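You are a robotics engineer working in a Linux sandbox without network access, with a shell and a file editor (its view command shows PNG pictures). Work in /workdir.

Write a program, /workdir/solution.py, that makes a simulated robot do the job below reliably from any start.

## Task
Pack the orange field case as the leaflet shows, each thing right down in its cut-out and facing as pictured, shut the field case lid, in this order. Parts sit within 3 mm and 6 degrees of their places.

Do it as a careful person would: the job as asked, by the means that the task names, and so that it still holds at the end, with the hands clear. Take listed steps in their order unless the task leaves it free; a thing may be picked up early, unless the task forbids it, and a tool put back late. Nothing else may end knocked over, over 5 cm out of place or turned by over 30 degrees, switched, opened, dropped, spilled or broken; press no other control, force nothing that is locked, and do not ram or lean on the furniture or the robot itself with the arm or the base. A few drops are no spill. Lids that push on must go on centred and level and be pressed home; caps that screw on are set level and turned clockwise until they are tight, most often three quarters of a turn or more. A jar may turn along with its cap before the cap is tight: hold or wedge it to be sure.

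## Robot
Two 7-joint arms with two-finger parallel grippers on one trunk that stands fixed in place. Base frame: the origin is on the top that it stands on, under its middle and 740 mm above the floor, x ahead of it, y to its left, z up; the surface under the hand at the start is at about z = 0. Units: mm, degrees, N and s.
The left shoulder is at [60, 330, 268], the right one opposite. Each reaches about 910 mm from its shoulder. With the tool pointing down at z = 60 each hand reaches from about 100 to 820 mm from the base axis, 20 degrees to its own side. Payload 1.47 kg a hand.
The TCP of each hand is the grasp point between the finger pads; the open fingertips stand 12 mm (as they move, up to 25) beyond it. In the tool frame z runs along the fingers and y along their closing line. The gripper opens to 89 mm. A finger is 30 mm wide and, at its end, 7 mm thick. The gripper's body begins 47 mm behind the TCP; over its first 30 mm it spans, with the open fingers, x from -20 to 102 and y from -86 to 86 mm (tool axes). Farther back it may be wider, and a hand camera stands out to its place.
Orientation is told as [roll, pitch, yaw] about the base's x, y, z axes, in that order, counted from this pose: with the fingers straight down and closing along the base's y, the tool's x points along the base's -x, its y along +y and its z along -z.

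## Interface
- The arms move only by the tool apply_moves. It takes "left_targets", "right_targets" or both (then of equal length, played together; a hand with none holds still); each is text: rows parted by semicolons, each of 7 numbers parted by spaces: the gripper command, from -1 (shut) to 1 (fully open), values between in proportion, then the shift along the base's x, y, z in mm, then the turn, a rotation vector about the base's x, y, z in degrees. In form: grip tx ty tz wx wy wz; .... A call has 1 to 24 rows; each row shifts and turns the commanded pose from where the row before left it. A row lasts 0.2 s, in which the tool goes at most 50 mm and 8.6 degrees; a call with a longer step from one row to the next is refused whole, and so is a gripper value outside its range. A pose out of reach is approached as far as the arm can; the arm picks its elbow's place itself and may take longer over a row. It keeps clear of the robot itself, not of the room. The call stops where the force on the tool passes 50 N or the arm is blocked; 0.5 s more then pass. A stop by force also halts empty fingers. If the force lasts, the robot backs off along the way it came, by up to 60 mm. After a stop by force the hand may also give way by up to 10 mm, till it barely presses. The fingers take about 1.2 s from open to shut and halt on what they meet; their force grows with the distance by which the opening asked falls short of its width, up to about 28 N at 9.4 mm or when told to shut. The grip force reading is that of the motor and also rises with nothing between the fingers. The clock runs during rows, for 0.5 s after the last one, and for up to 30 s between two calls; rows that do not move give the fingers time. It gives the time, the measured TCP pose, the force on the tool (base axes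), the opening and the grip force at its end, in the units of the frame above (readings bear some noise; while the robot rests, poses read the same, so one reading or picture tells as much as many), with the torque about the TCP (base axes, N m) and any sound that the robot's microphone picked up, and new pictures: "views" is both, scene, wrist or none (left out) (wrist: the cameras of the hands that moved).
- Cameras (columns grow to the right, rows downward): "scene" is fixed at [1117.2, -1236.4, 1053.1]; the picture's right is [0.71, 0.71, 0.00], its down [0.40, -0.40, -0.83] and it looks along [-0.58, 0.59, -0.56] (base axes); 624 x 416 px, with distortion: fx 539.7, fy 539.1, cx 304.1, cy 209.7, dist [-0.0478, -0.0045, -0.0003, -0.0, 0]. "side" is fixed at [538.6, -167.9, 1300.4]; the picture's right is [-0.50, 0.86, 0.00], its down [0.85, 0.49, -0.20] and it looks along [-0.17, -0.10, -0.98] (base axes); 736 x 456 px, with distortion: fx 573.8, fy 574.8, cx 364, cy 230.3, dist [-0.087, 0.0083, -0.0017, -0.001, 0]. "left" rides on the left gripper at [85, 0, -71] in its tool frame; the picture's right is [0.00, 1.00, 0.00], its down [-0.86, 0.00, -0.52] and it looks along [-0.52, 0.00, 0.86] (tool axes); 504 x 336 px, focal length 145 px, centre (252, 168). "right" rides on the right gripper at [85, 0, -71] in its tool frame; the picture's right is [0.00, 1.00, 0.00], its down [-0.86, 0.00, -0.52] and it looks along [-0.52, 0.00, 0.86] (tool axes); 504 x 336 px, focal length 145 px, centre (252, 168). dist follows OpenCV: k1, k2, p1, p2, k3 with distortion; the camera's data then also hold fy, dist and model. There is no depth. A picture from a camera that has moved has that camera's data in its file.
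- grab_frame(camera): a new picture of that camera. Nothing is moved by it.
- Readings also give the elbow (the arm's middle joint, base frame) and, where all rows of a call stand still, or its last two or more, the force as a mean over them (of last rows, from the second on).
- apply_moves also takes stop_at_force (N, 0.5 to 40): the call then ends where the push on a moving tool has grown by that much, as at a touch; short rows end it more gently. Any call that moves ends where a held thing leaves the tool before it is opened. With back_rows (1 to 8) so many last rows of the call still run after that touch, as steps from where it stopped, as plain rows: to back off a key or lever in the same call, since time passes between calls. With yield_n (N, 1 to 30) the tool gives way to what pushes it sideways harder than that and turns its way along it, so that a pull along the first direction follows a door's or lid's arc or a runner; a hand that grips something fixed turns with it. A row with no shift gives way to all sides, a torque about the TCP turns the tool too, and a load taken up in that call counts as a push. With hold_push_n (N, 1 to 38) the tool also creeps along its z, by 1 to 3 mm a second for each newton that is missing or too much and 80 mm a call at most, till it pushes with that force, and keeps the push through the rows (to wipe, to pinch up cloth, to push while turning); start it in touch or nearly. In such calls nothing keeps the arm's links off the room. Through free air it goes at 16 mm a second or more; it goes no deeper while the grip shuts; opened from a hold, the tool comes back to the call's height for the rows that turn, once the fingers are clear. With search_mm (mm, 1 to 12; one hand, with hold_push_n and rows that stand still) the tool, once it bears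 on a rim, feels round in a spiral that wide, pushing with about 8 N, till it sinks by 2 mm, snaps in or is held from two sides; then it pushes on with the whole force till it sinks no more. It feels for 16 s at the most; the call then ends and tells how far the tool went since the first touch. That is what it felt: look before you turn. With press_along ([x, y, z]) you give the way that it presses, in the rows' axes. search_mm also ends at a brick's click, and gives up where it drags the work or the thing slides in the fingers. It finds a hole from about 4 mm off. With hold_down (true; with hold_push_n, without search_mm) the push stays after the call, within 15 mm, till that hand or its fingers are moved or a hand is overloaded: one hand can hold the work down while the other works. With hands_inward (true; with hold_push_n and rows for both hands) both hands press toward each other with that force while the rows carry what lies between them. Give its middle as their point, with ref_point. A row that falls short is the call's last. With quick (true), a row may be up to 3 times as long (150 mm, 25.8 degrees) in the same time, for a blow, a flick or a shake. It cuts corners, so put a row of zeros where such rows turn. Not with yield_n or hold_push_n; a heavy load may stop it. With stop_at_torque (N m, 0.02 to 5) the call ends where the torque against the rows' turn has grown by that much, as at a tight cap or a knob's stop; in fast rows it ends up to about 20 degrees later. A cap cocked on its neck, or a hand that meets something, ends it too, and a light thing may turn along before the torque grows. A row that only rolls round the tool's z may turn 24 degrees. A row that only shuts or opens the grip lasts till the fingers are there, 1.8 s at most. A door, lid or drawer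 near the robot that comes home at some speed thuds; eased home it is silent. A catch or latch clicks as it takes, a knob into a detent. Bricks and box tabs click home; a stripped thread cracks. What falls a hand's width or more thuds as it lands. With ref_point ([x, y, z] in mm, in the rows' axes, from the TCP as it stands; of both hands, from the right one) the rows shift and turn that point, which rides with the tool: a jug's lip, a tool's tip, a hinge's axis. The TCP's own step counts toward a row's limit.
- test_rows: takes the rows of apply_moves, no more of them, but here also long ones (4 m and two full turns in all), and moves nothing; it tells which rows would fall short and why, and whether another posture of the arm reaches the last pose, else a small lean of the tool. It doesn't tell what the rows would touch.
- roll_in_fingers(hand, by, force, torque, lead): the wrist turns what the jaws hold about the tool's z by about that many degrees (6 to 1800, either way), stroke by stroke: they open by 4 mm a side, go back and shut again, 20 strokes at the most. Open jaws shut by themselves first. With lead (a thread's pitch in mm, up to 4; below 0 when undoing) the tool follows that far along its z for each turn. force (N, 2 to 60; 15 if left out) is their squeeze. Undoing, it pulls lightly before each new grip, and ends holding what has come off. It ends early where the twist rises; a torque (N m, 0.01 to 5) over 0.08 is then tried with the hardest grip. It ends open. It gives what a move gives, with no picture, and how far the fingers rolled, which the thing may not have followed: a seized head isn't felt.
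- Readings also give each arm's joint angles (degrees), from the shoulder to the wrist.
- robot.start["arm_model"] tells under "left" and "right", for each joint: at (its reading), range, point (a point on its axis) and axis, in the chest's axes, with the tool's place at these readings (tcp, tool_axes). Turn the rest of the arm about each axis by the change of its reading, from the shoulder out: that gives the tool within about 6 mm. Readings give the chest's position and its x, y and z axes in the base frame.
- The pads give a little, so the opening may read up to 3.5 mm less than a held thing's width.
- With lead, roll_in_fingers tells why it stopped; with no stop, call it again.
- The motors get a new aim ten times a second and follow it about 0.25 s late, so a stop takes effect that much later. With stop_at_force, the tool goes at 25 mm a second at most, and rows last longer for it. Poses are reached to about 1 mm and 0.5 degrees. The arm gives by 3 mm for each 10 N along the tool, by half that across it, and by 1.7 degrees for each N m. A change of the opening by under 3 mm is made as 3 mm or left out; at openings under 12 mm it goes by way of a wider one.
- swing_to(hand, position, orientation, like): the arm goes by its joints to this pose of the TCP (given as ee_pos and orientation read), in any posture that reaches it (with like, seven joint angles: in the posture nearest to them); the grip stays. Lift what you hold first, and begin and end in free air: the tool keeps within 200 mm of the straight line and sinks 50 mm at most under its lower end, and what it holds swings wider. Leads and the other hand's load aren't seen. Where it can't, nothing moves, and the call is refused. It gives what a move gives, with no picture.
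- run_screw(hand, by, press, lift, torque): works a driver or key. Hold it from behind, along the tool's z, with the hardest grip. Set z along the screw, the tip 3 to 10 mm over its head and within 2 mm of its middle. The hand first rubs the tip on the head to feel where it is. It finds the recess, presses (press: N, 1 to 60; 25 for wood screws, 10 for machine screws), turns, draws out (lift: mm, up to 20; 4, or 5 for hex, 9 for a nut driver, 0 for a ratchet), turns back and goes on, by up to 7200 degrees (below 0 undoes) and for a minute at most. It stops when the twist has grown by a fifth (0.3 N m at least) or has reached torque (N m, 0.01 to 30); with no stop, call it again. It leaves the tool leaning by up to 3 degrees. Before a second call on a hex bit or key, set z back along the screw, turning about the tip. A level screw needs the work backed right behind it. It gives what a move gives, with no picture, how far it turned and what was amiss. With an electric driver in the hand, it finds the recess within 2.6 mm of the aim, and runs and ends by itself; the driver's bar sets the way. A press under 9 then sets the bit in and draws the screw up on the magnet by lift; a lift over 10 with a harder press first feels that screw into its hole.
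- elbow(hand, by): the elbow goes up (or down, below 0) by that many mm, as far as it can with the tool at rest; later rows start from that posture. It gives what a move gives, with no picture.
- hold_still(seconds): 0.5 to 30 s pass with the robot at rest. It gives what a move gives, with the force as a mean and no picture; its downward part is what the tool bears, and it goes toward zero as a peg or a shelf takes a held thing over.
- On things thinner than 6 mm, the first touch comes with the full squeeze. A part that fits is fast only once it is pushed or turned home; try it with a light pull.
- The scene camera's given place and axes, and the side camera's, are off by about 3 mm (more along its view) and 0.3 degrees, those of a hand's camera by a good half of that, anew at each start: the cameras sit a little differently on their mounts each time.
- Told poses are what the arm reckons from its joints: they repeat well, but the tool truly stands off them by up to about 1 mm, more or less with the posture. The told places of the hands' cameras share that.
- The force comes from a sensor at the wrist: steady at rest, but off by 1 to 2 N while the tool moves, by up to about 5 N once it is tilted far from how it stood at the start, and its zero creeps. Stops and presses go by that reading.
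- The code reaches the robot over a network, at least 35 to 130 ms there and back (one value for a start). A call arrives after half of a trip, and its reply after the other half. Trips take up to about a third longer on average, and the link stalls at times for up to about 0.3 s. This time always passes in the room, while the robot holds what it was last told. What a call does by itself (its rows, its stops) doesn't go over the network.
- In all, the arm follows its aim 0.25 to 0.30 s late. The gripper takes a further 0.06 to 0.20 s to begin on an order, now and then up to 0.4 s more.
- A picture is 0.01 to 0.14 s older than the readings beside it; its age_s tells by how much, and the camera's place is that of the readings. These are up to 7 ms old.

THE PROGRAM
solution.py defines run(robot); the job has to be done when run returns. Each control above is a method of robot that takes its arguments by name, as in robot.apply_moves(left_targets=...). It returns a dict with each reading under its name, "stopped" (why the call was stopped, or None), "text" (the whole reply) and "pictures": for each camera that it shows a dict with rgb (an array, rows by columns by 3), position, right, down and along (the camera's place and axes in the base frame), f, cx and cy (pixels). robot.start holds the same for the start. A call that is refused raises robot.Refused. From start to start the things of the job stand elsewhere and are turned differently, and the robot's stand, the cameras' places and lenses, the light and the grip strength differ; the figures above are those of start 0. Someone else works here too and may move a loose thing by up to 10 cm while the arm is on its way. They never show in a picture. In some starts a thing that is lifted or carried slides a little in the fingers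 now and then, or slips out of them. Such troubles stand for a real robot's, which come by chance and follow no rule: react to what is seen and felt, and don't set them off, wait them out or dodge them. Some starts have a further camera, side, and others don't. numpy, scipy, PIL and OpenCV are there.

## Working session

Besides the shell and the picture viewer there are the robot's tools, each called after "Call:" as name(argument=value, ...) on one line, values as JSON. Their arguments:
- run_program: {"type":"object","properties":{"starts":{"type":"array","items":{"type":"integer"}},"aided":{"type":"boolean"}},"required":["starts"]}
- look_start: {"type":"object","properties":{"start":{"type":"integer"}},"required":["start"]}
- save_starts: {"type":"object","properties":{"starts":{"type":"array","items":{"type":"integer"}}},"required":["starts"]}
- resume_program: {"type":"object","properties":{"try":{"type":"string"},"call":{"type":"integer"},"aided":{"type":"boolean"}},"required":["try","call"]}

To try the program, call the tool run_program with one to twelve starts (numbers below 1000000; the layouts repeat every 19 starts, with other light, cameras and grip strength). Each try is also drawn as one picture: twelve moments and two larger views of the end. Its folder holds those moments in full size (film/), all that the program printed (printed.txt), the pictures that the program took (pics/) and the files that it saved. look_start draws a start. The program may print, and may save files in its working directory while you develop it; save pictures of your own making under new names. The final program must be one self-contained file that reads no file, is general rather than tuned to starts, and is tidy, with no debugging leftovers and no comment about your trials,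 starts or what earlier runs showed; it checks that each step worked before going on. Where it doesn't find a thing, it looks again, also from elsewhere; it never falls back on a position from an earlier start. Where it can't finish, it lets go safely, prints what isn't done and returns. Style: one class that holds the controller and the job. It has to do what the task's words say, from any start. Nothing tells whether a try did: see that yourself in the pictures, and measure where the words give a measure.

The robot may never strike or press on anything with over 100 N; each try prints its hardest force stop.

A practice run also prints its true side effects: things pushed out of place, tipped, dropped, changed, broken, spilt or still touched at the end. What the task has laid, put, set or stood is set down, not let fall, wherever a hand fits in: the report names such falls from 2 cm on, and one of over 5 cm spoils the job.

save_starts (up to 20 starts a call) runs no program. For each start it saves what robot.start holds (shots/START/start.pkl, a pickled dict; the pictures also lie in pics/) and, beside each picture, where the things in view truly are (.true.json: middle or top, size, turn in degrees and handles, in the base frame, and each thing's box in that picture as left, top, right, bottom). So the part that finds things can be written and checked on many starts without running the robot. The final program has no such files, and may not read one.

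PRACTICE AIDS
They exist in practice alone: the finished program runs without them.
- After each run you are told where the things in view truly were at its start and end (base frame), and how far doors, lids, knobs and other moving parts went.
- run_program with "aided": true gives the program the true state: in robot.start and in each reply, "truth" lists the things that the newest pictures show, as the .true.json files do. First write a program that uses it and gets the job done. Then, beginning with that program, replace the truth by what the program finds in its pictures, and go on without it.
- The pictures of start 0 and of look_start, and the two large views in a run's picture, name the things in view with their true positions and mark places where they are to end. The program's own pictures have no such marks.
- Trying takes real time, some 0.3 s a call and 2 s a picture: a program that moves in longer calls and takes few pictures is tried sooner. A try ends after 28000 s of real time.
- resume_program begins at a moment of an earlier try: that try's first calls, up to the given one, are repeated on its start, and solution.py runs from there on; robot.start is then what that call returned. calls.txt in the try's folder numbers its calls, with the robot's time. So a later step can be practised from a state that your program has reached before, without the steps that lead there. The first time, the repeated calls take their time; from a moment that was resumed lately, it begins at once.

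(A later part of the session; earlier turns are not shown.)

```bash
cd /workdir/runs; grep -vE "^[0-9]+ [0-9.]+ s (apply_moves|grab_frame|swing_to)$" 021_start59/calls.txt | head; sed -n 9,45p 021_start59/log.txt | cut -c1-230; grep -n "swing" 021_start59/log.txt | cut -c1-120; grep "lid" 021_start59/log.txt | tail -8
```

```text
 113 SETBACK the fingers lost their hold v 18 [30.79, -274.9, 137.9] 88.4 [-0.2, -0.1, 0.2]
 118   case [-0.06, 0.62, 0.05] 1.0
 125   measure drone [False, False, True] [0.17, 47.08, 0.04, 1.0, 0.0, 0.6] v 21
 125   search drone [120.0, -260.0, 34.0] v 21
 140   measure drone [True, False, True] [0.86, 5778.09, 0.17, 1.0, 0.0, 0.6] v 23
 148   measure drone [True, False, True] [0.83, 5404.07, 0.17, 1.0, 0.0, 0.6] v 24
 159   inspected drone [119.0, -256.0, 28.0] [0.0, 0.0, -1.0] TRUE-EST [3.8, -3.8, 3.0] y90.0 T166 v 25
 159 STEP drone right w 55.0 12 from [119.0, -256.0, 28.0] [0.0, 0.0, -1.0] [-0.0, 38.0, 90.0] to ([-75.0, -470.0, 60.0], [1.0, 0.0, 0.0]) [0.0, -52.0, 45.0] [0.83, 5207.81, 0.22, 1.0, 0.0, 0.6] v 25
 171   there [0.27, 1.85, 0.0] 0.88 6028 TRUE-EST [3.8, -3.8, 3.0] y90.0 T166 v 26
 187 SETBACK the fingers did not close on the drone as they should v 26 [118.99, -199.9, 45.3] 67.3 [-0.5, 0.0, 0.5]
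 196   case [0.19, -0.79, -0.07] 1.0
 204   inspected drone [125.0, -255.0, 28.0] [-0.0, -0.0, -1.0] TRUE-EST [0.3, -4.3, -0.0] y92.0 T180 v 29
 204 STEP drone right w 55.0 8 from [125.0, -255.0, 28.0] [-0.0, -0.0, -1.0] [-12.0, -38.0, 91.0] to ([-75.0, -470.0, 60.0], [-1.0, 0.0, 0.0]) [-6.0, 52.0, 45.0] [0.87, 5775.53, 0.22, 1.0, 0.0, 0.6] v 29
 215   swing  [18.0, 5.0, -22.0, -1.0, 11.0, 8.0, -6.0] [3.0, 1.0, 5.0]
 215   there [-0.71, -5.79, 0.0] 0.86 1725 TRUE-EST [0.3, -4.3, -0.0] y92.0 T180 v 30
 215 SETBACK the drone is no longer where it was v 30 [112.19, -298.5, 82.7] 62.9 [-0.6, -0.4, -0.2]
 226   case [0.27, -0.14, 0.04] 1.0
 232   measure drone [True, False, True] [0.88, 5747.24, 0.14, 1.0, 0.0, 0.6] v 33
 240   inspected drone [125.0, -255.0, 28.0] [-0.0, -0.0, -1.0] TRUE-EST [0.3, -4.9, -0.0] y92.0 T180 v 34
 240 STEP drone right w 55.0 8 from [125.0, -255.0, 28.0] [-0.0, -0.0, -1.0] [-12.0, -38.0, 92.0] to ([-75.0, -470.0, 60.0], [-1.0, 0.0, 0.0]) [-6.0, 52.0, 45.0] [0.88, 5368.17, 0.29, 1.0, 0.0, 0.6] v 34
 251   there [0.05, -7.03, 0.0] 0.78 1255 TRUE-EST [0.3, -4.9, -0.0] y92.0 T180 v 35
 251 SETBACK the drone is no longer where it was v 35 [113.69, -339.7, 83.4] 62.9 [-0.8, -0.2, 0.1]
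 262   case [-0.4, 0.09, -0.08] 1.0
 269   measure drone [True, False, True] [0.88, 5748.58, 0.12, 1.0, 0.0, 0.6] v 38
 276   inspected drone [125.0, -255.0, 28.0] [-0.0, -0.0, -1.0] TRUE-EST [0.3, -4.7, -0.0] y92.0 T180 v 39
 276 STEP drone right w 55.0 8 from [125.0, -255.0, 28.0] [-0.0, -0.0, -1.0] [-12.0, 38.0, 91.0] to ([-75.0, -470.0, 60.0], [1.0, 0.0, 0.0]) [-6.0, -52.0, -135.0] [0.89, 5362.89, 0.3, 1.0, 0.0, 0.6] v 39
 288   there [-1.31, -0.35, 0.0] 0.91 5712 TRUE-EST [0.3, -4.7, -0.0] y92.0 T180 v 40
 311   swing held [-32.0, -2.0, 31.0, 0.0, -8.0, -0.0, 6.0] [1.0, 0.0, 3.0]
 344   inspected drone [-101.0, -486.0, 60.0] [-1.0, 0.0, 0.0] TRUE-EST [-0.4, -0.4, -0.0] y34.0 T90 v 42
 344 STEP drone right w 55.0 12 from [-101.0, -486.0, 60.0] [-1.0, 0.0, 0.0] [-0.0, -38.0, 34.0] to ([-75.0, -470.0, 19.0], [0.0, 0.0, 1.0]) [0.0, 52.0, -0.0] [0.78, 1091.7, 0.46, 1.0, 0.21, 0.6] v 42
 357   there [-3.98, -3.48, 0.0] 0.79 365 TRUE-EST [-0.4, -0.4, -0.0] y34.0 T90 v 43
 378   swing held [-20.0, -10.0, 23.0, 0.0, -16.0, -2.0, 11.0] [3.0, 2.0, 8.0]
 407   inspected drone [-76.0, -470.0, 19.0] [0.0, 0.0, 1.0] TRUE-EST [-0.2, 0.1, 0.0] y0.0 T0 v 45
 407 STEP drone right w 55.0 12 from [-76.0, -470.0, 19.0] [0.0, 0.0, 1.0] [0.0, -0.0, -180.0] to 0 [0.0, 0.0, -90.0] [0.76, 4501.28, 0.26, 1.0, 0.68, 0.73] v 45
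 415   there [0.23, -0.22, 0.0] 0.57 4705 TRUE-EST [-0.2, 0.1, 0.0] y0.0 T0 v 46
 429   grip [1.05, -0.0, 0.0] at [0.37, 25.2, 0.2] 0.62 w 54.8 TRUE-EST [-0.3, -0.2, -0.0] y0.0 T0 v 47
 442   case [0.18, 0.23, 0.07] 1.0
1:   4   swing  [-28.0, -38.0, -27.0, 18.0, -16.0, 17.0, 128.0] [69.0, 21.0, 27.0]
2:   7   swing  [66.0, 11.0, -20.0, -2.0, -6.0, -8.0, -135.0] [17.0, 20.0, 4.0]
7: 112   swing held [-11.0, 2.0, 11.0, -1.0, 6.0, 2.0, -4.0] [0.0, 0.0, 1.0]
22: 215   swing  [18.0, 5.0, -22.0, -1.0, 11.0, 8.0, -6.0] [3.0, 1.0, 5.0]
36: 311   swing held [-32.0, -2.0, 31.0, 0.0, -8.0, -0.0, 6.0] [1.0, 0.0, 3.0]
40: 378   swing held [-20.0, -10.0, 23.0, 0.0, -16.0, -2.0, 11.0] [3.0, 2.0, 8.0]
79: 609   swing held [0.0, 0.0, 0.0, 0.0, 0.0, -0.0, -0.0] [0.0, 0.0, 0.0]
80: 613   swing held [12.0, 2.0, -13.0, -0.0, 5.0, 1.0, -4.0] [0.0, 0.0, 1.0]
107: 792   swing  [-25.0, -13.0, 22.0, 1.0, -46.0, -2.0, 34.0] [6.0, 1.0, 12.0]
108: 796   swing  [-17.0, -9.0, 24.0, -1.0, -23.0, 6.0, 13.0] [7.0, 2.0, 10.0]
110: 817   swing held [14.0, 2.0, -15.0, 0.0, 10.0, -1.0, -7.0] [1.0, 1.0, 2.0]
111: 820   swing held [20.0, 3.0, -23.0, -1.0, 10.0, 3.0, -7.0] [2.0, 1.0, 4.0]
125: 918   swing held [17.0, 2.0, -17.0, -0.0, 4.0, 2.0, -3.0] [0.0, 1.0, 1.0]
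144:1056   swing held [24.0, 2.0, -26.0, -0.0, 12.0, 1.0, -8.0] [2.0, 1.0, 4.0]
145:1059   swing held [9.0, 2.0, -13.0, -0.0, 6.0, 2.0, -5.0] [1.0, 0.0, 1.0]
215:1598   swing held [10.0, -1.0, -10.0, 0.0, -2.0, -0.0, 2.0] [0.0, 0.0, 0.0]
263:1950   swing held [12.0, -1.0, -14.0, -1.0, 7.0, 5.0, -4.0] [1.0, 1.0, 2.0]
288:2068   swing  [37.0, -8.0, -42.0, -4.0, 33.0, 15.0, -19.0] [11.0, 8.0, 28.0]
290:2091   swing held [-11.0, -1.0, 12.0, 0.0, -8.0, -1.0, 5.0] [0.0, 1.0, 1.0]
291:2094   swing held [-8.0, -0.0, 12.0, -0.0, -7.0, 2.0, 4.0] [0.0, 1.0, 1.0]
2203   lid 36 [-6.1, -3.1, 0.1] [-1.65, 0.1, -1.7]
2204   lid 30 [-5.5, -1.8, -0.1] [-2.27, -0.17, -2.06]
2205   lid 24 [-5.3, -1.5, -0.1] [-2.94, -0.39, -2.36]
2206   lid 18 [-4.3, 0.2, 0.1] [-3.52, -0.36, -2.55]
2207   lid 12 [0.3, 1.0, -0.1] [-3.48, -0.21, -2.54]
2208   lid 6 [2.2, 1.1, 0.1] [-3.15, -0.05, -2.5]
2212   lid end [3.3, 1.8, 0.4] click
2217   lid pull [544.4, -250.3, 89.1] None
```

```bash
cd /workdir; ls src dev; wc -l src/*; cat dev/build.sh; cat src/1_head.py src/2_models.py
```

```text
dev:
a1.py
a2.py
a3.py
base.py
build.sh
cal.pkl
cal5.npy
cam.py
casefit.py
cmp1.py
col.pkl
collect.py
core0.py
d1.py
data.py
e.py
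e1.py
e2.py
e3.py
ed.py
g1.py
hack1.py
hack2.py
hd.py
layouts.pkl
lg.py
m0.py
m1.py
m2.py
m3.py
m4.py
m5.py
mont.py
p1.py
p2.py
p3.py
p4.py
p5.py
p6.py
per.py
q1.py
q2.py
q3.py
q4.py
q5.py
q6.py
rig.py
rv.py
st.py
t1.py
t10.py
t11.py
t12.py
t2.py
t3.py
t4.py
t5.py
t6.py
t7.py
t8.py
t9.py
tl.py

src:
1_head.py
2_models.py
3_see.py
4_move.py
5_look.py
6_plan.py
7_job.py
8_debug.py
9_tail.py
  196 src/1_head.py
  136 src/2_models.py
  431 src/3_see.py
  193 src/4_move.py
  116 src/5_look.py
  114 src/6_plan.py
  275 src/7_job.py
   77 src/8_debug.py
    4 src/9_tail.py
 1542 total
cd /workdir; cat src/[0-9]_*.py > solution.py; python -m py_compile solution.py
"""Packs the field case as its leaflet shows and shuts the lid.

Everything is measured with the right hand's camera. Poses are 4 x 4 matrices in the base frame, in mm
and degrees. A thing's own frame has z up and x toward its front; the case's frame lies on the table
under its middle, with x toward the handle.
"""
from types import SimpleNamespace as Record

import cv2
import numpy as np
from scipy.optimize import least_squares
from scipy.spatial.transform import Rotation

# Heights above the table, and the case's dimensions.
BOARD, FLOOR, FOAM, RIM = 9., 31., 51., 53.
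TRAY, HINGE, LID_OPEN, TAB, PLAY = (202.4, 292.4), (-108., 0., 53.), 102., 48., 1.6

# The leaflet, in its order: thing, its cut-out in the case's frame, the way it faces.
LEAFLET = [('drone', -63, -76, -90),
           ('pack', 15, -126, 0), ('pack', 15, -88, 0), ('pack', 15, -50, 0), ('pack', 15, -12, 0),
           ('hub', 81, -70, -90),
           ('green box', -80, 76, -90), ('purple box', -40, 76, -90),
           ('camera', 8, 46, -90), ('checker', 8, 110, -90),
           ('red pot', 66, 34, 0), ('teal pot', 66, 77, 0), ('pink pot', 66, 120, 0)]

# Colours, in light and in shade: hue and its spread, least and most saturation, least and most brightness.
COLOURS = {'mat': [(145, 13, .29, .65, .08, .58)], 'wood': [(37, 5, .27, .55, .2, 1)], 'orange': [(19, 6, .62, 1, .15, 1)],
           'black': [(0, 180, 0, .4, 0, .27)], 'white': [(0, 180, 0, .1, .42, 1), (40, 10, 0, .17, .6, 1)],
           'grey': [(55, 30, 0, .24, .22, .45)], 'olive': [(125, 28, .09, .22, .27, .85)], 'blue': [(214, 16, .14, .6, .08, 1)],
           'green': [(119, 10, .3, .9, .15, .9)], 'purple': [(274, 14, .22, .8, .1, 1)], 'yellow': [(49, 5, .5, 1, .25, 1)],
           'teal': [(178, 10, .25, .9, .12, .9)], 'red': [(2, 5, .4, 1, .5, 1), (2, 4, .55, 1, .35, 1), (4, 6, .76, 1, .1, .5)],
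           'pink': [(336, 12, .15, .6, .25, 1), (354, 8, .35, .62, .15, .42)]}

# Things: size, how well their colour holds on their walls, and the patches on their tops, the flat top itself
# first (colour, x, y, z, length, width, turn; a turn of None is a disc).
PROPELLER = [('white', 21.05, 1, 18.7, 32.7, 7.4, 4), ('white', -21.05, -1, 18.7, 32.7, 7.4, 4), ('white', 0, 0, 18.6, 5.4, 5.4, None)]
THINGS = {
    'drone': ((120, 55, 38), 0, [('olive', -2.8, 0, 13.5, 109.5, 32, 0), ('black', -17.9, 20.9, 15.7, 51.5, 9, 0),
                                 ('black', -17.9, -20.9, 15.7, 51.5, 9, 0), ('white', -8.1, 0, 17.8, 75.2, 17.3, 0)]),
    'pack': ((74, 19, 35), .5, [('blue', .4, 0, 16.7, 73.6, 18, 0), ('text', -13, 0, 17.5, 34, 7, 0), ('white', 32.6, 0, 17.6, 9.1, 11.9, 0)]),
    'hub': ((96, 22, 36), 0, [('white', 0, 0, 17.1, 93.9, 20, 0)] + [('black', x, 0, 18, 11.6, 4.7, 0) for x in (-33, -11, 11, 33)]),
    'camera': ((44, 28, 41), 0, [('white', 0, 0, 15.6, 43.6, 27.7, 0), ('black', 8.9, 0, 18.8, 18, 18, None), ('red', -12.1, 0, 17.9, 6.4, 6.4, None)]),
    'checker': ((52, 26, 36), .5, [('yellow', 0, 0, 16.8, 51.7, 25.7, 0), ('black', -17, 0, 18.4, 7.4, 7.4, None), ('olive', 7, 0, 18, 30, 16, 0)]),
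    **{colour + ' box': ((104, 22, 37), .5, [(colour, 0, 0, 17.9, 103, 21.2, 0)] + PROPELLER) for colour in ('green', 'purple')},
    **{colour + ' pot': ((28, 28, 38), .5, [(colour, 0, 0, 18.4, 27.4, 27.4, None), ('text', 0, 0, 19, 18, 6, 0)]) for colour in ('red', 'teal', 'pink')}}

# The parts of a thing that is no plain block (colour, middle, size), each with its mirror image on the other side.
PARTS = {'drone': [('olive', (-2.8, 0, -2.5), (109.5, 32, 32)), ('black', (56, 0, -3), (8, 22, 20)),
                   ('olive', (-2, 22.5, -14), (106, 8, 8)), ('olive', (0, 22.5, 4), (94, 8, 7))]}

# Where the hands wait, and the places (x, y and height in the board's frame) from which the table is searched.
PARKED = {'left': (300, 420, 420), 'right': (480, -300, 400)}
CASE_VIEWS = [(10, 0, 200, 180), (20, 40, 120, 260), (20, -40, 120, 100), (-20, 0, 110, 180)]
PACKED_VIEWS = [(20, -70, 130, 180), (20, 70, 130, 180), (-10, -40, 130, 100), (-10, 40, 130, 260)]
TABLE_VIEWS = [(90, -150), (90, -380), (-60, -400), (-50, -270), (20, 0), (90, 110), (60, 330), (-70, 400), (-60, 270)]

# Ways to come at a thing, the plainest first: the spare opening, and a change in the tool's frame that leans the hand
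# away from what is near and keeps the finger on that side shallow and close to the thing.
APPROACHES = [(12, np.zeros(6)), (6, np.zeros(6))] + [
    (spare, np.array((0, side * shift, -lift, side * roll, 0, 0)))
    for spare, shift, lift, roll in ((8, 1.3, 3.4, 12), (12, 2.5, 1.5, 24)) for side in (-1, 1)]

# Offsets along and across the fingers' pads that are tried when a thing meets the rim of its cut-out.
POKES = [(0, 0), (.8, .8), (-.8, -.8), (.8, -.8), (-.8, .8), (2, 0), (-2, 0), (0, 1.8), (0, -1.8)]

# Holds on the lid's tab, while the lid leans back and from there on: the tool's lean, and where on the pads the tab lies.
TAB_HIGH, TAB_LOW = (20, 5, 15), (12, 7, 7)

# Middles of the balls that cover the forearm: back from the wrist, and out to the side on which it bends.
FOREARM = [(0, 0), (0, 28), (0, 55), (35, 15), (35, 55), (70, 10), (70, 52), (105, 5), (105, 42), (140, 20), (175, 0), (210, 0), (250, 0), (290, 0)]

# How freely a fit may shift and turn a thing.
ANY_WAY, FLAT = (3, 3, 3, 3, 3, 3), (3, 3, 0, 0, 0, 3)

DOWN = np.diag([-1., 1., -1.])


def turn(*vector):
    return Rotation.from_rotvec(np.array(vector, float), degrees=True).as_matrix()


def frame(position=(0, 0, 0), axes=np.eye(3)):
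    pose = np.eye(4)
    pose[:3, :3], pose[:3, 3] = axes, position
    return pose


def nudge(change):
    """Poses from rows of a shift and a rotation vector."""
    change = np.asarray(change, float)
    pose = np.tile(np.eye(4), change.shape[:-1] + (1, 1))
    axes = Rotation.from_rotvec(change[..., 3:].reshape(-1, 3), degrees=True).as_matrix()
    pose[..., :3, :3], pose[..., :3, 3] = axes.reshape(change.shape[:-1] + (3, 3)), change[..., :3]
    return pose


def moved(pose, change):
    """The pose shifted along, and turned on the spot about, the base's axes."""
    step = nudge(change)
    result = step @ pose
    result[..., :3, 3] = pose[..., :3, 3] + step[..., :3, 3]
    return result


def difference(pose, origin):
    """The change that moves origin to pose."""
    twist = Rotation.from_matrix(pose[:3, :3] @ origin[:3, :3].T).as_rotvec(degrees=True)
    return np.r_[pose[:3, 3] - origin[:3, 3], twist]


def tool_pose(position, angles=(0, 0, 180)):
    return frame(position, Rotation.from_euler('xyz', angles, degrees=True).as_matrix() @ DOWN)


def tool_angles(pose):
    return Rotation.from_matrix(pose[:3, :3] @ DOWN).as_euler('xyz', degrees=True)


def aim(pose, vectors):
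    return np.asarray(vectors) @ np.swapaxes(pose[..., :3, :3], -1, -2)


def carry(pose, points):
    return aim(pose, points) + pose[..., None, :3, 3]


def lattice(xs, ys, zs):
    return np.stack(np.meshgrid(xs, ys, zs, indexing='ij'), -1).reshape(-1, 3).astype(float)


def unit(vectors):
    return vectors / (np.linalg.norm(vectors, axis=-1, keepdims=True) + 1e-12)


def about(pivot, change):
    """The change, given in the pivot's frame, as seen from outside."""
    return pivot @ nudge(change) @ np.linalg.inv(pivot)


def at_pads(change):
    """A change of the tool's pose, made about the middle of the pads' hold."""
    return about(frame((0, 0, 17)), change)


def raised(pose, height):
    return frame((0, 0, height)) @ pose


def drawn_back(tool, distance):
    return tool @ frame((0, 0, -distance))


def fingertip(opening):
    """How far the fingertips stand beyond the TCP."""
    return np.sqrt(55 ** 2 - (opening / 2 - 9) ** 2) - 30


def outline(length, width, disc, step, corner):
    """Points on the border of a rectangle or disc, with their outward directions."""
    if disc:
        angles = np.linspace(0, 2 * np.pi, max(8, int(np.pi * length / step)), endpoint=False)
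        normals = np.c_[np.cos(angles), np.sin(angles), 0 * angles]
        return normals * length / 2, normals
    points, normals = [], []
    for normal in np.array([(1., 0, 0), (-1, 0, 0), (0, 1, 0), (0, -1, 0)]):
        out, along = (length, width) if normal[0] else (width, length)
        reach = max(along / 2 - corner, along / 6)
        for place in np.linspace(-reach, reach, max(2, int(along / step))):
            points.append(normal * out / 2 + place * np.cross(normal, (0, 0, 1)))
            normals.append(normal)
    return np.array(points), np.array(normals)


def sample(image, pixels, mode=cv2.INTER_LINEAR):
    flat = pixels.reshape(-1, 2).astype(np.float32)
    values = cv2.remap(image, np.resize(flat, (len(flat) // 1024 + 1, 1024, 2)), None, mode)
    return values.reshape(-1, *image.shape[2:])[:len(flat)].reshape(pixels.shape[:-1] + image.shape[2:])


class Setback(Exception):
    """A step did not work out."""


class Packer:
    def __init__(self, robot):
        self.robot = robot
        self.now = dict(robot.start)
        self.arms = robot.start['arm_model']
        self.random = np.random.default_rng(0)
        self.opening = {'left': 89., 'right': 89.}
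        self.mount, self.white = np.eye(4), np.ones(3, np.float32)
        self.case = self.board = None
        self.things = [Record(kind=kind, pose=None, slot=None, tried=[]) for kind, *_ in LEAFLET]
        self.held = None
        self.models = {kind: self.model(kind) for kind in THINGS}

    # ---- What the things and the case look like

    def model(self, kind):
        size, walls, marks = THINGS[kind]
        model = Record(half=np.divide(size, 2), colour=marks[0][0], walls=walls, marks=marks, round=kind.endswith('pot'),
                       parts=PARTS.get(kind))
        border = outline(*size[:2], True, 8, 0)[0] if model.round else lattice([-1, 1], [-1, 1], [0]) * model.half
        model.corners = np.concatenate([border + (0, 0, side * model.half[2]) for side in (-1, 1)])
        flips = [turn(0, 0, 0), turn(180, 0, 0)]
        model.lookalikes = [flip @ turn(0, 0, yaw) for flip in flips for yaw in (range(0, 180, 30) if model.round else (0, 180))]
        two_ways = kind == 'hub' or kind.endswith('box')
        model.equals = [turn(0, 0, yaw) for yaw in (range(0, 360, 15) if model.round else (0, 180) if two_ways else (0,))]
        lying = [(0, 90, 0)] if model.round else [(90, 0, 0), (-90, 0, 0), (0, 90, 0), (0, -90, 0)]
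        model.rests = [turn(*vector) for vector in [(0, 0, 0)] + lying]
        self.add_skin(model)
        self.add_top(model)
        self.add_grasps(model)
        return model

    def add_skin(self, model):
        """Points all over the thing, with their normals, areas and colours."""
        size, parts = 2 * model.half, []
        step = np.sqrt(size @ np.roll(size, 1) / 300)
        for normal in np.r_[np.eye(3), -np.eye(3)]:
            counts = np.where(normal, 1, np.ceil(size / step / (.6 if normal[2] > 0 or model.parts and normal[2] == 0 else 1))).astype(int)
            face = lattice(*[(np.arange(n) + .5) * 2 / n - 1 for n in counts]) + normal
            face += self.random.uniform(-.5, .5, face.shape) / counts * (normal == 0)
            area, outward = np.prod(np.where(normal, 1, size / counts)), np.tile(normal, (len(face), 1))
            if model.round and normal[2]:
                face, outward = (part[np.hypot(*face[:, :2].T) < 1] for part in (face, outward))
            elif model.round:
                outward = unit(face * (1, 1, 0))
                face[:, :2], area = outward[:, :2], area * np.pi / 4
            parts.append((face * model.half, outward, np.full(len(face), area)))
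        model.points, model.normals, model.areas = (np.concatenate(part) for part in zip(*parts))
        model.points[:, 2] = np.minimum(model.points[:, 2], model.marks[0][3])
        model.palette = list(dict.fromkeys(mark[0] for mark in model.marks))
        model.colours = np.zeros(len(model.points), int)
        known = model.normals[:, 2] <= 0
        if model.parts:
            known = self.carve(model, known)
        for mark in model.marks:
            on_mark = (model.normals[:, 2] > 0) & self.covers(mark, model.points)
            known[on_mark], model.colours[on_mark], model.points[on_mark, 2] = True, model.palette.index(mark[0]), mark[3]
        model.points, model.normals, model.areas, model.colours = (a[known] for a in (model.points, model.normals, model.areas, model.colours))

    @staticmethod
    def carve(model, chosen):
        """Moves the chosen points in, onto the outermost of the thing's parts; tells which of them meet one near by."""
        points, normals, known = model.points, model.normals, np.zeros(len(chosen), bool)
        reach = abs(normals) @ model.half - 9
        for colour, middle, size in model.parts:
            for mirrored in np.multiply(middle, [(1, 1, 1), (1, -1, 1)]):
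                out = normals @ mirrored + abs(normals) @ size / 2
                hit = chosen & (out > reach) & (2 * abs(points - mirrored) * (normals == 0) < size).all(1)
                known[hit], reach[hit], model.colours[hit] = True, out[hit], model.palette.index(colour)
        model.points = np.where((normals != 0) & known[:, None], normals * reach[:, None], points)
        return known

    def add_top(self, model):
        """The outlines on the thing's top and around its plain faces, and the top's pattern of light and dark marks."""
        patches = [(frame((x, y, z), turn(0, 0, angle or 0)), length, width, angle is None, min(k, 1))
                   for k, (colour, x, y, z, length, width, angle) in enumerate(model.marks) if colour != 'text']
        body = frame((0, 0, (model.marks[0][3] - model.half[2]) / 2))
        for axes in [] if model.round or model.parts else model.rests[1:] + [turn(180, 0, 0)]:
            length, width, depth = abs(2 * (model.half + body[:3, 3]) @ axes)
            patches.append((body @ frame(axes=axes) @ frame((0, 0, depth / 2)), length - .5, width - .5, False, 0))
        parts = []
        for pose, length, width, disc, marked in patches:
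            points, normals = outline(length, width, disc, 3, 2.5)
            parts.append((carry(pose, points), aim(pose, normals), np.tile(pose[:3, 2], (len(points), 1)), np.full(len(points), marked)))
        model.edges = [np.concatenate(part) for part in zip(*parts)]
        xs, ys = (np.arange(-half, half + 1) for half in np.ceil(model.half[:2] * (.85 if model.round else 1)))
        model.face = lattice(xs, ys, [model.marks[-1][3]]).reshape(len(xs), len(ys), 3)
        pattern = sum(self.covers(mark, model.face) * (-1. if mark[0] in ('black', 'red') else 1.) for mark in model.marks[1:])
        model.pattern = cv2.GaussianBlur(np.float32(pattern), (0, 0), 1)[3:-3, 3:-3]

    def add_grasps(self, model):
        """Tool poses in the thing's frame: square to a face or slanting over an edge, in the middle or near an end."""
        grasps, half = [], model.half
        for across in [1] if model.round else np.flatnonzero(half < 38):
            plane = np.delete(np.eye(3), across, 0)
            lengthwise = plane[(plane @ half).argmax()]
            for angle in np.add.outer((0, 90, 180, 270), (0, 20, 38, 52, 70)).ravel():
                out = np.round((np.cos(np.radians(angle)), np.sin(np.radians(angle))), 9) @ plane
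                depth, reach = abs(out) @ half, lengthwise @ half - 18
                tip = np.sign(out) * np.maximum(13.5 - half, 0) if angle % 90 else out * (depth - np.clip(2 * depth - 23, 12, 18))
                for shift in (0, -reach, reach) if reach > 12 and abs(out @ lengthwise) < .9 else (0,):
                    for closing in np.outer((1, -1), np.eye(3)[across]):
                        tool = frame(tip + shift * lengthwise + out * fingertip(2 * half[across]), np.c_[np.cross(out, closing), closing, -out])
                        if self.gaps(carry(tool, self.body_points()), [(np.eye(4), half)]).min() > 6:
                            grasps.append((tool, 2 * half[across], abs(shift) / 20 + (0, 0, 2)[across] + 2 * (half[across] > 30),
                                           out[2] == 1 and shift == 0 and half[across] < 30))
        model.grasps, model.widths, model.dislike, model.inserting = (np.array(part) for part in zip(*grasps))

    @staticmethod
    def covers(mark, points):
        _, x, y, _, length, width, angle = mark
        local = abs((points - (x, y, 0)) @ turn(0, 0, angle or 0))[..., :2] / (length / 2, width / 2)
        return np.linalg.norm(local, 2 if angle is None else np.inf, axis=-1) < 1

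    def place(self, slot):
        """The pose of the thing that sits in this cut-out."""
        kind, x, y, yaw = LEAFLET[slot]
        return self.case @ frame((x, y, FLOOR + self.models[kind].half[2]), turn(0, 0, yaw))

    def case_edges(self):
        """The tray's inner rim and the rims of the cut-outs, each point with its cut-out's number or -1."""
        points, normals = outline(*TRAY, False, 5, 12)
        parts = [(points + (0, 0, RIM), normals, np.full(len(points), -1))]
        for slot, (kind, x, y, yaw) in enumerate(LEAFLET):
            model = self.models[kind]
            points, normals = outline(*(2 * model.half[:2] + PLAY), model.round, 5, 4)
            pose = frame((x, y, FOAM), turn(0, 0, yaw))
            parts.append((carry(pose, points), aim(pose, normals), np.full(len(points), slot)))
        return [np.concatenate(part) for part in zip(*parts)]

    def case_solids(self):
        """Boxes (pose, half size) for the body, the handle and the hollow lid with its tab."""
        lid = self.case @ frame(HINGE, turn(0, -LID_OPEN, 0))
        body = [((0, 0, FOAM / 2), (105, 150, FOAM / 2)), ((117, 0, 24), (12, 56, 12))]
        tray = [((108, 0, 27.5), (105, 150, 4.5)), ((211, 0, 16), (2, 150, 16)), ((5, 0, 16), (2, 150, 16)),
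                ((108, 148, 16), (105, 2, 16)), ((108, -148, 16), (105, 2, 16)), ((221, 0, 16), (8, 25, 4))]
        return [(base @ frame(middle), np.array(half, float)) for base, boxes in ((self.case, body), (lid, tray)) for middle, half in boxes]

    def room_solids(self):
        """The robot's bases and pole, the wall behind them, and the space in which the leaflet leans."""
        bases = [(frame((60, y, 130)), np.array((62., 62, 130))) for y in (-330, 330)]
        return bases + [(frame((30, 0, 300)), np.array((45., 45, 300))), (self.board @ frame((-670, 0, 400)), np.array((100., 900, 400))),
                        (self.board @ frame((-330, -385, 90), turn(0, -29, 0)), np.array((83., 245, 170)))]

    def thing_solids(self, but=(), margin=0.):
        but = [*but, self.held and self.held.thing]
        return [(thing.pose, self.models[thing.kind].half + margin) for thing in self.things
                if thing.pose is not None and not any(thing is other for other in but)]
```

```bash
cd /workdir; cat src/4_move.py
```

```text
    # ---- The arms and the room that they need

    def pose(self, hand='right'):
        return tool_pose(self.now[hand + '_ee_pos'], self.now[hand + '_orientation'])

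    def forward(self, hand, joints):
        """For rows of joint angles: the tool's poses, and a point on each joint's axis with its direction."""
        arm, points, axes = self.arms[hand], [], []
        pose = np.tile(frame(self.now['chest position'], np.transpose(self.now['chest axes'])), (len(joints), 1, 1))
        for point, axis, angles in zip(np.array(arm['point']), unit(np.array(arm['axis'])), (joints - arm['at']).T):
            points.append(pose[:, :3, :3] @ point + pose[:, :3, 3])
            axes.append(pose[:, :3, :3] @ axis)
            link = nudge(np.outer(angles, np.r_[0, 0, 0, axis]))
            link[:, :3, 3] = point - link[:, :3, :3] @ point
            pose = pose @ link
        return pose @ frame(arm['tcp'], np.transpose(arm['tool_axes'])), np.stack(points, 1), np.stack(axes, 1)

    def inverse(self, hand, poses):
        """Joint angles, and which poses are within easy reach.

        The elbow is up; the third joint does much of the turning outward, which keeps the shoulder off the lid."""
        side, free = 1 if hand == 'right' else -1, [0, 1, 3, 4, 5, 6]
        wrist = drawn_back(poses, 250)[:, :3, 3] - self.arms[hand]['point'][0]
        bearing, yaw = np.degrees(np.arctan2(wrist[:, 1], wrist[:, 0])), np.degrees(np.arctan2(-poses[:, 0, 1], poses[:, 1, 1]))
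        joints = np.tile([0., 0, 0, 120, 0, 60, 0], (len(poses), 1))
        joints[:, 2] = .6 * np.minimum(side * bearing - 15, 0)
        joints[:, 0], joints[:, 6] = side * bearing - joints[:, 2], side * ((bearing - yaw) % 360 - 180)
        open_ = np.arange(len(poses))
        for _ in range(20):
            if len(open_):
                reached, links, axes = self.forward(hand, joints[open_])
                twist = Rotation.from_matrix(poses[open_, :3, :3] @ reached[:, :3, :3].transpose(0, 2, 1)).as_rotvec()
                error = np.c_[poses[open_, :3, 3] - reached[:, :3, 3], 200 * twist]
                rows = np.concatenate([np.cross(axes, reached[:, None, :3, 3] - links), 200 * axes], 2)[:, free]
                step = np.degrees(np.linalg.solve(rows @ rows.transpose(0, 2, 1) + 25 * np.eye(6), rows @ error[..., None]))[..., 0]
                joints[np.ix_(open_, free)] += step * np.minimum(1, 25 / (abs(step).max(1, keepdims=True) + 1e-9))
                open_ = open_[abs(error).max(1) > 1]
        easy = ((joints > (-150, -100, -90, 22, -110, 10, -150)) & (joints < (150, 100, 90, 183, 110, 160, 150))).all(1)
        easy[open_] = False
        return joints, easy

    @staticmethod
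    def body_points():
        """Points on the gripper's body and its camera, in the tool's frame."""
        across = [-52, -26, 0, 26, 52]
        camera = [(x, y, z) for x, z in ((50, -85), (70, -78), (86, -69), (102, -60), (115, -83), (90, -100)) for y in (-17, 0, 17)]
        return np.r_[lattice([-27, 0, 27], across, [-47, -65]), lattice([-35, 0, 35], across, [-85, -115, -145]),
                     lattice([-62, -48], [-16, 0, 16], [-80, -102, -125]), camera]

    def hand_points(self, opening):
        tip, half = fingertip(opening), opening / 2
        span, back = (np.interp(opening, [0, 31, 62, 89], values) for values in ([52, 66, 79, 86], [42, 44, 54, 66]))
        profile = [(half + out, tip - behind) for out, behind in ((0, 0), (7, 0), (8, 6), (13, 12), (14, 20), (18, 30), (25, 40), (33, 52))]
        profile += [(span, -back), (span - 10, -back - 25)]
        return np.r_[[(x, side * y, z) for y, z in profile for side in (-1, 1) for x in (-15, -5, 5, 15)], self.body_points()]

    def obstacles(self, hand, but=()):
        """All that the hand has to keep clear of; the left one works only while the right one is parked."""
        other = self.pose('left') if hand == 'right' else tool_pose(PARKED['right'])
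        fixed = [(self.board @ frame((0, 0, BOARD / 2)), np.array((140, 390, BOARD / 2))), (other @ frame((30, 0, -140)), np.array((90., 90, 160)))]
        rims = [(self.case @ frame((x, y, RIM - 2)), np.array(half)) for x, y, half in
                ((0, -148, (105., 2, 2)), (0, 148, (105., 2, 2)), (103, 0, (2., 150, 2)))]
        return fixed + rims + self.room_solids() + self.case_solids() + self.thing_solids(but)

    def clearance(self, hand, poses, points, solids):
        """For each tool pose the least gap of the arm and of these points on the tool, -1 out of reach; and the joint angles."""
        joints, gap = np.zeros((len(poses), 7)), np.full(len(poses), -1.)
        for chunk in np.array_split(np.arange(len(poses)), len(poses) // 1000 + 1):
            world = carry(poses[chunk], points)
            gap[chunk] = np.minimum(self.gaps(world, solids, 25.), world[..., 2]).min(1)
        clear = gap > -3
        joints[clear], easy = self.inverse(hand, poses[clear])
        gap[clear] = np.where(easy, np.minimum(gap[clear], self.arm_gaps(hand, joints[clear], solids)), -9)
        return gap, joints

    def arm_gaps(self, hand, joints, solids):
        """For rows of joint angles the least gap of the arm; a leaning hand, whose wrist is less sure, is given more room."""
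        tools, links, axes = self.forward(hand, joints)
        forearm = links[:, 5:6] + np.multiply(FOREARM, (-1, -1 if hand == 'right' else 1)) @ axes[:, 4:6]
        balls = np.concatenate([forearm, carry(tools, lattice([0], [0], range(-250, -160, 25)))], 1)
        lower = np.minimum(self.gaps(balls, solids, 90.), balls[..., 2]) - 45 - 15 * np.linalg.norm(tools[:, :2, 2:3], axis=1)
        upper = self.gaps(np.linspace(links[:, 1], links[:, 3], 13, axis=1)[:, 2:], self.case_solids()[2:], 60.) - 47
        return np.c_[lower, 3 * upper].min(1, initial=25)

    def between(self, hand, start, end, step):
        """Poses from start to end, about a step apart; the wrist turns the way that its joint allows."""
        ends = []
        for pose in (start, end):
            wrist = drawn_back(pose, 250)[:3, 3] - self.arms[hand]['point'][0]
            angles, bearing = tool_angles(pose), np.degrees(np.arctan2(wrist[1], wrist[0]))
            ends.append(np.r_[pose[:3, 3], angles[:2], bearing + (angles[2] - bearing) % 360])
        change = ends[1] - ends[0]
        count = int(max(np.linalg.norm(change[:3]), 6 * np.linalg.norm(change[3:])) / step) + 1
        return [tool_pose(row[:3], row[3:]) for row in np.linspace(*ends, count + 1)[1:]]

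    def route(self, hand, start, goal, points, solids):
        """The corners of a clear way for the tool, as low and as direct as may be, or None."""
        middle = self.case[0, 3]
        for height in (0, 100, 115, 130, 145, 170, 230, 330):
            for lane in (0, middle + 30, middle + 90):
                corners = [start] + [moved(end, [max(lane - end[0, 3], 0), 0, max(height - end[2, 3], 0), 0, 0, 0]) for end in (start, goal)] + [goal]
                path = np.array([start] + [pose for a, b in zip(corners, corners[1:]) for pose in self.between(hand, a, b, 10)])
                gap, joints = self.clearance(hand, path, points, solids)
                along = np.arange(len(path))
                wanted = np.minimum(np.minimum(gap[0] + along, gap[-1] + along[::-1]) - 3, 9)
                if gap[-1] > 0 and (gap > wanted).all() and abs(np.diff(joints[gap > -3], axis=0)).max(initial=0) < 20:
                    return corners
        return None

    # ---- Moving

    def send(self, hand, rows, **options):
        """Plays rows of a shift and a turn; tells whether they ran to their end."""
        rows = [' '.join('%.3f' % value for value in (self.opening[hand] / 44.5 - 1, *row)) for row in rows]
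        for first in range(0, len(rows), 24):
            reply = self.robot.apply_moves(**{hand + '_targets': ';'.join(rows[first:first + 24])}, **options)
            self.now.update(reply, heard=reply.get('heard'))
            if self.held and self.now[self.held.hand + '_gripper_width'] < self.held.width - 8 or 'left the tool' in str(reply['stopped']):
                self.lose_hold()
            if reply['stopped']:
                return False
        return True

    def path(self, hand, corners, step):
        """Poses from where the tool is through the corners, with a pause at each."""
        path = [self.pose(hand)]
        for corner in corners:
            path += self.between(hand, path[-1], corner, step) + [corner] * (corner is not corners[-1])
        return path[1:]

    def play(self, hand, path, **options):
        return self.send(hand, [difference(b, a) for a, b in zip([self.pose(hand)] + path, path)], **options)

    def follow(self, hand, corners, step=42., **options):
        return self.play(hand, self.path(hand, corners, step), **options)

    def feel_to(self, hand, goal, force=6., step=4.):
        """Goes slowly toward the goal; tells whether it got there without a touch."""
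        return self.follow(hand, [goal], step, stop_at_force=force)

    def settle(self, hand, goal):
        for _ in range(5):
            error = difference(goal, self.pose(hand))
            if abs(error).max() < .25 or not self.follow(hand, [goal], 5, stop_at_force=6):
                break

    def grip(self, hand, opening):
        self.opening[hand] = min(opening, 89)
        self.send(hand, [np.zeros(6)])

    def tool_points(self, hand):
        """Points on the hand and on what it holds."""
        if self.held and self.held.hand == hand:
            return self.loaded_points(self.held.thing.kind, self.held.width, self.held.pose)
        return self.hand_points(self.now[hand + '_gripper_width'])

    def loaded_points(self, kind, width, pose):
        """Points on a hand and on the thing in it, with room for the thing to slide."""
        shell = carry(pose, self.shell(kind))
        return np.r_[self.hand_points(width), shell, shell + (0, 0, 8)]

    def shell(self, kind):
        return lattice(*[np.linspace(-half, half, int(half / 10) + 2) for half in self.models[kind].half])

    def try_travel(self, hand, goal):
        corners = self.route(hand, self.pose(hand), goal, self.tool_points(hand), self.obstacles(hand))
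        if corners is None:
            return False
        path = self.path(hand, [b for a, b in zip(corners, corners[1:]) if not np.allclose(a, b)], 38.)
        for first in range(0, len(path), 8):
            if not self.play(hand, path[first:first + 8]):
                raise Setback('the way was blocked')
            self.straighten(hand)
        return True

    def travel(self, hand, goal):
        if not self.try_travel(hand, goal):
            raise Setback('there is no clear way')

    def swing(self, hand, goal):
        """Goes to a pose in free air by the joints."""
        like = self.inverse(hand, goal[None])[0][0]
        self.now.update(self.robot.swing_to(hand=hand, position=goal[:3, 3].tolist(), orientation=tool_angles(goal).tolist(), like=like.tolist()))

    def straighten(self, hand):
        """Brings the elbow back if it has wandered from where the plans have it."""
        pose = self.pose(hand)
        if abs(self.now[hand + '_joint angles'][2] - self.inverse(hand, pose[None])[0][0, 2]) > 10:
            self.swing(hand, pose)

    def park(self, hand):
        self.travel(hand, tool_pose(PARKED[hand]))
```

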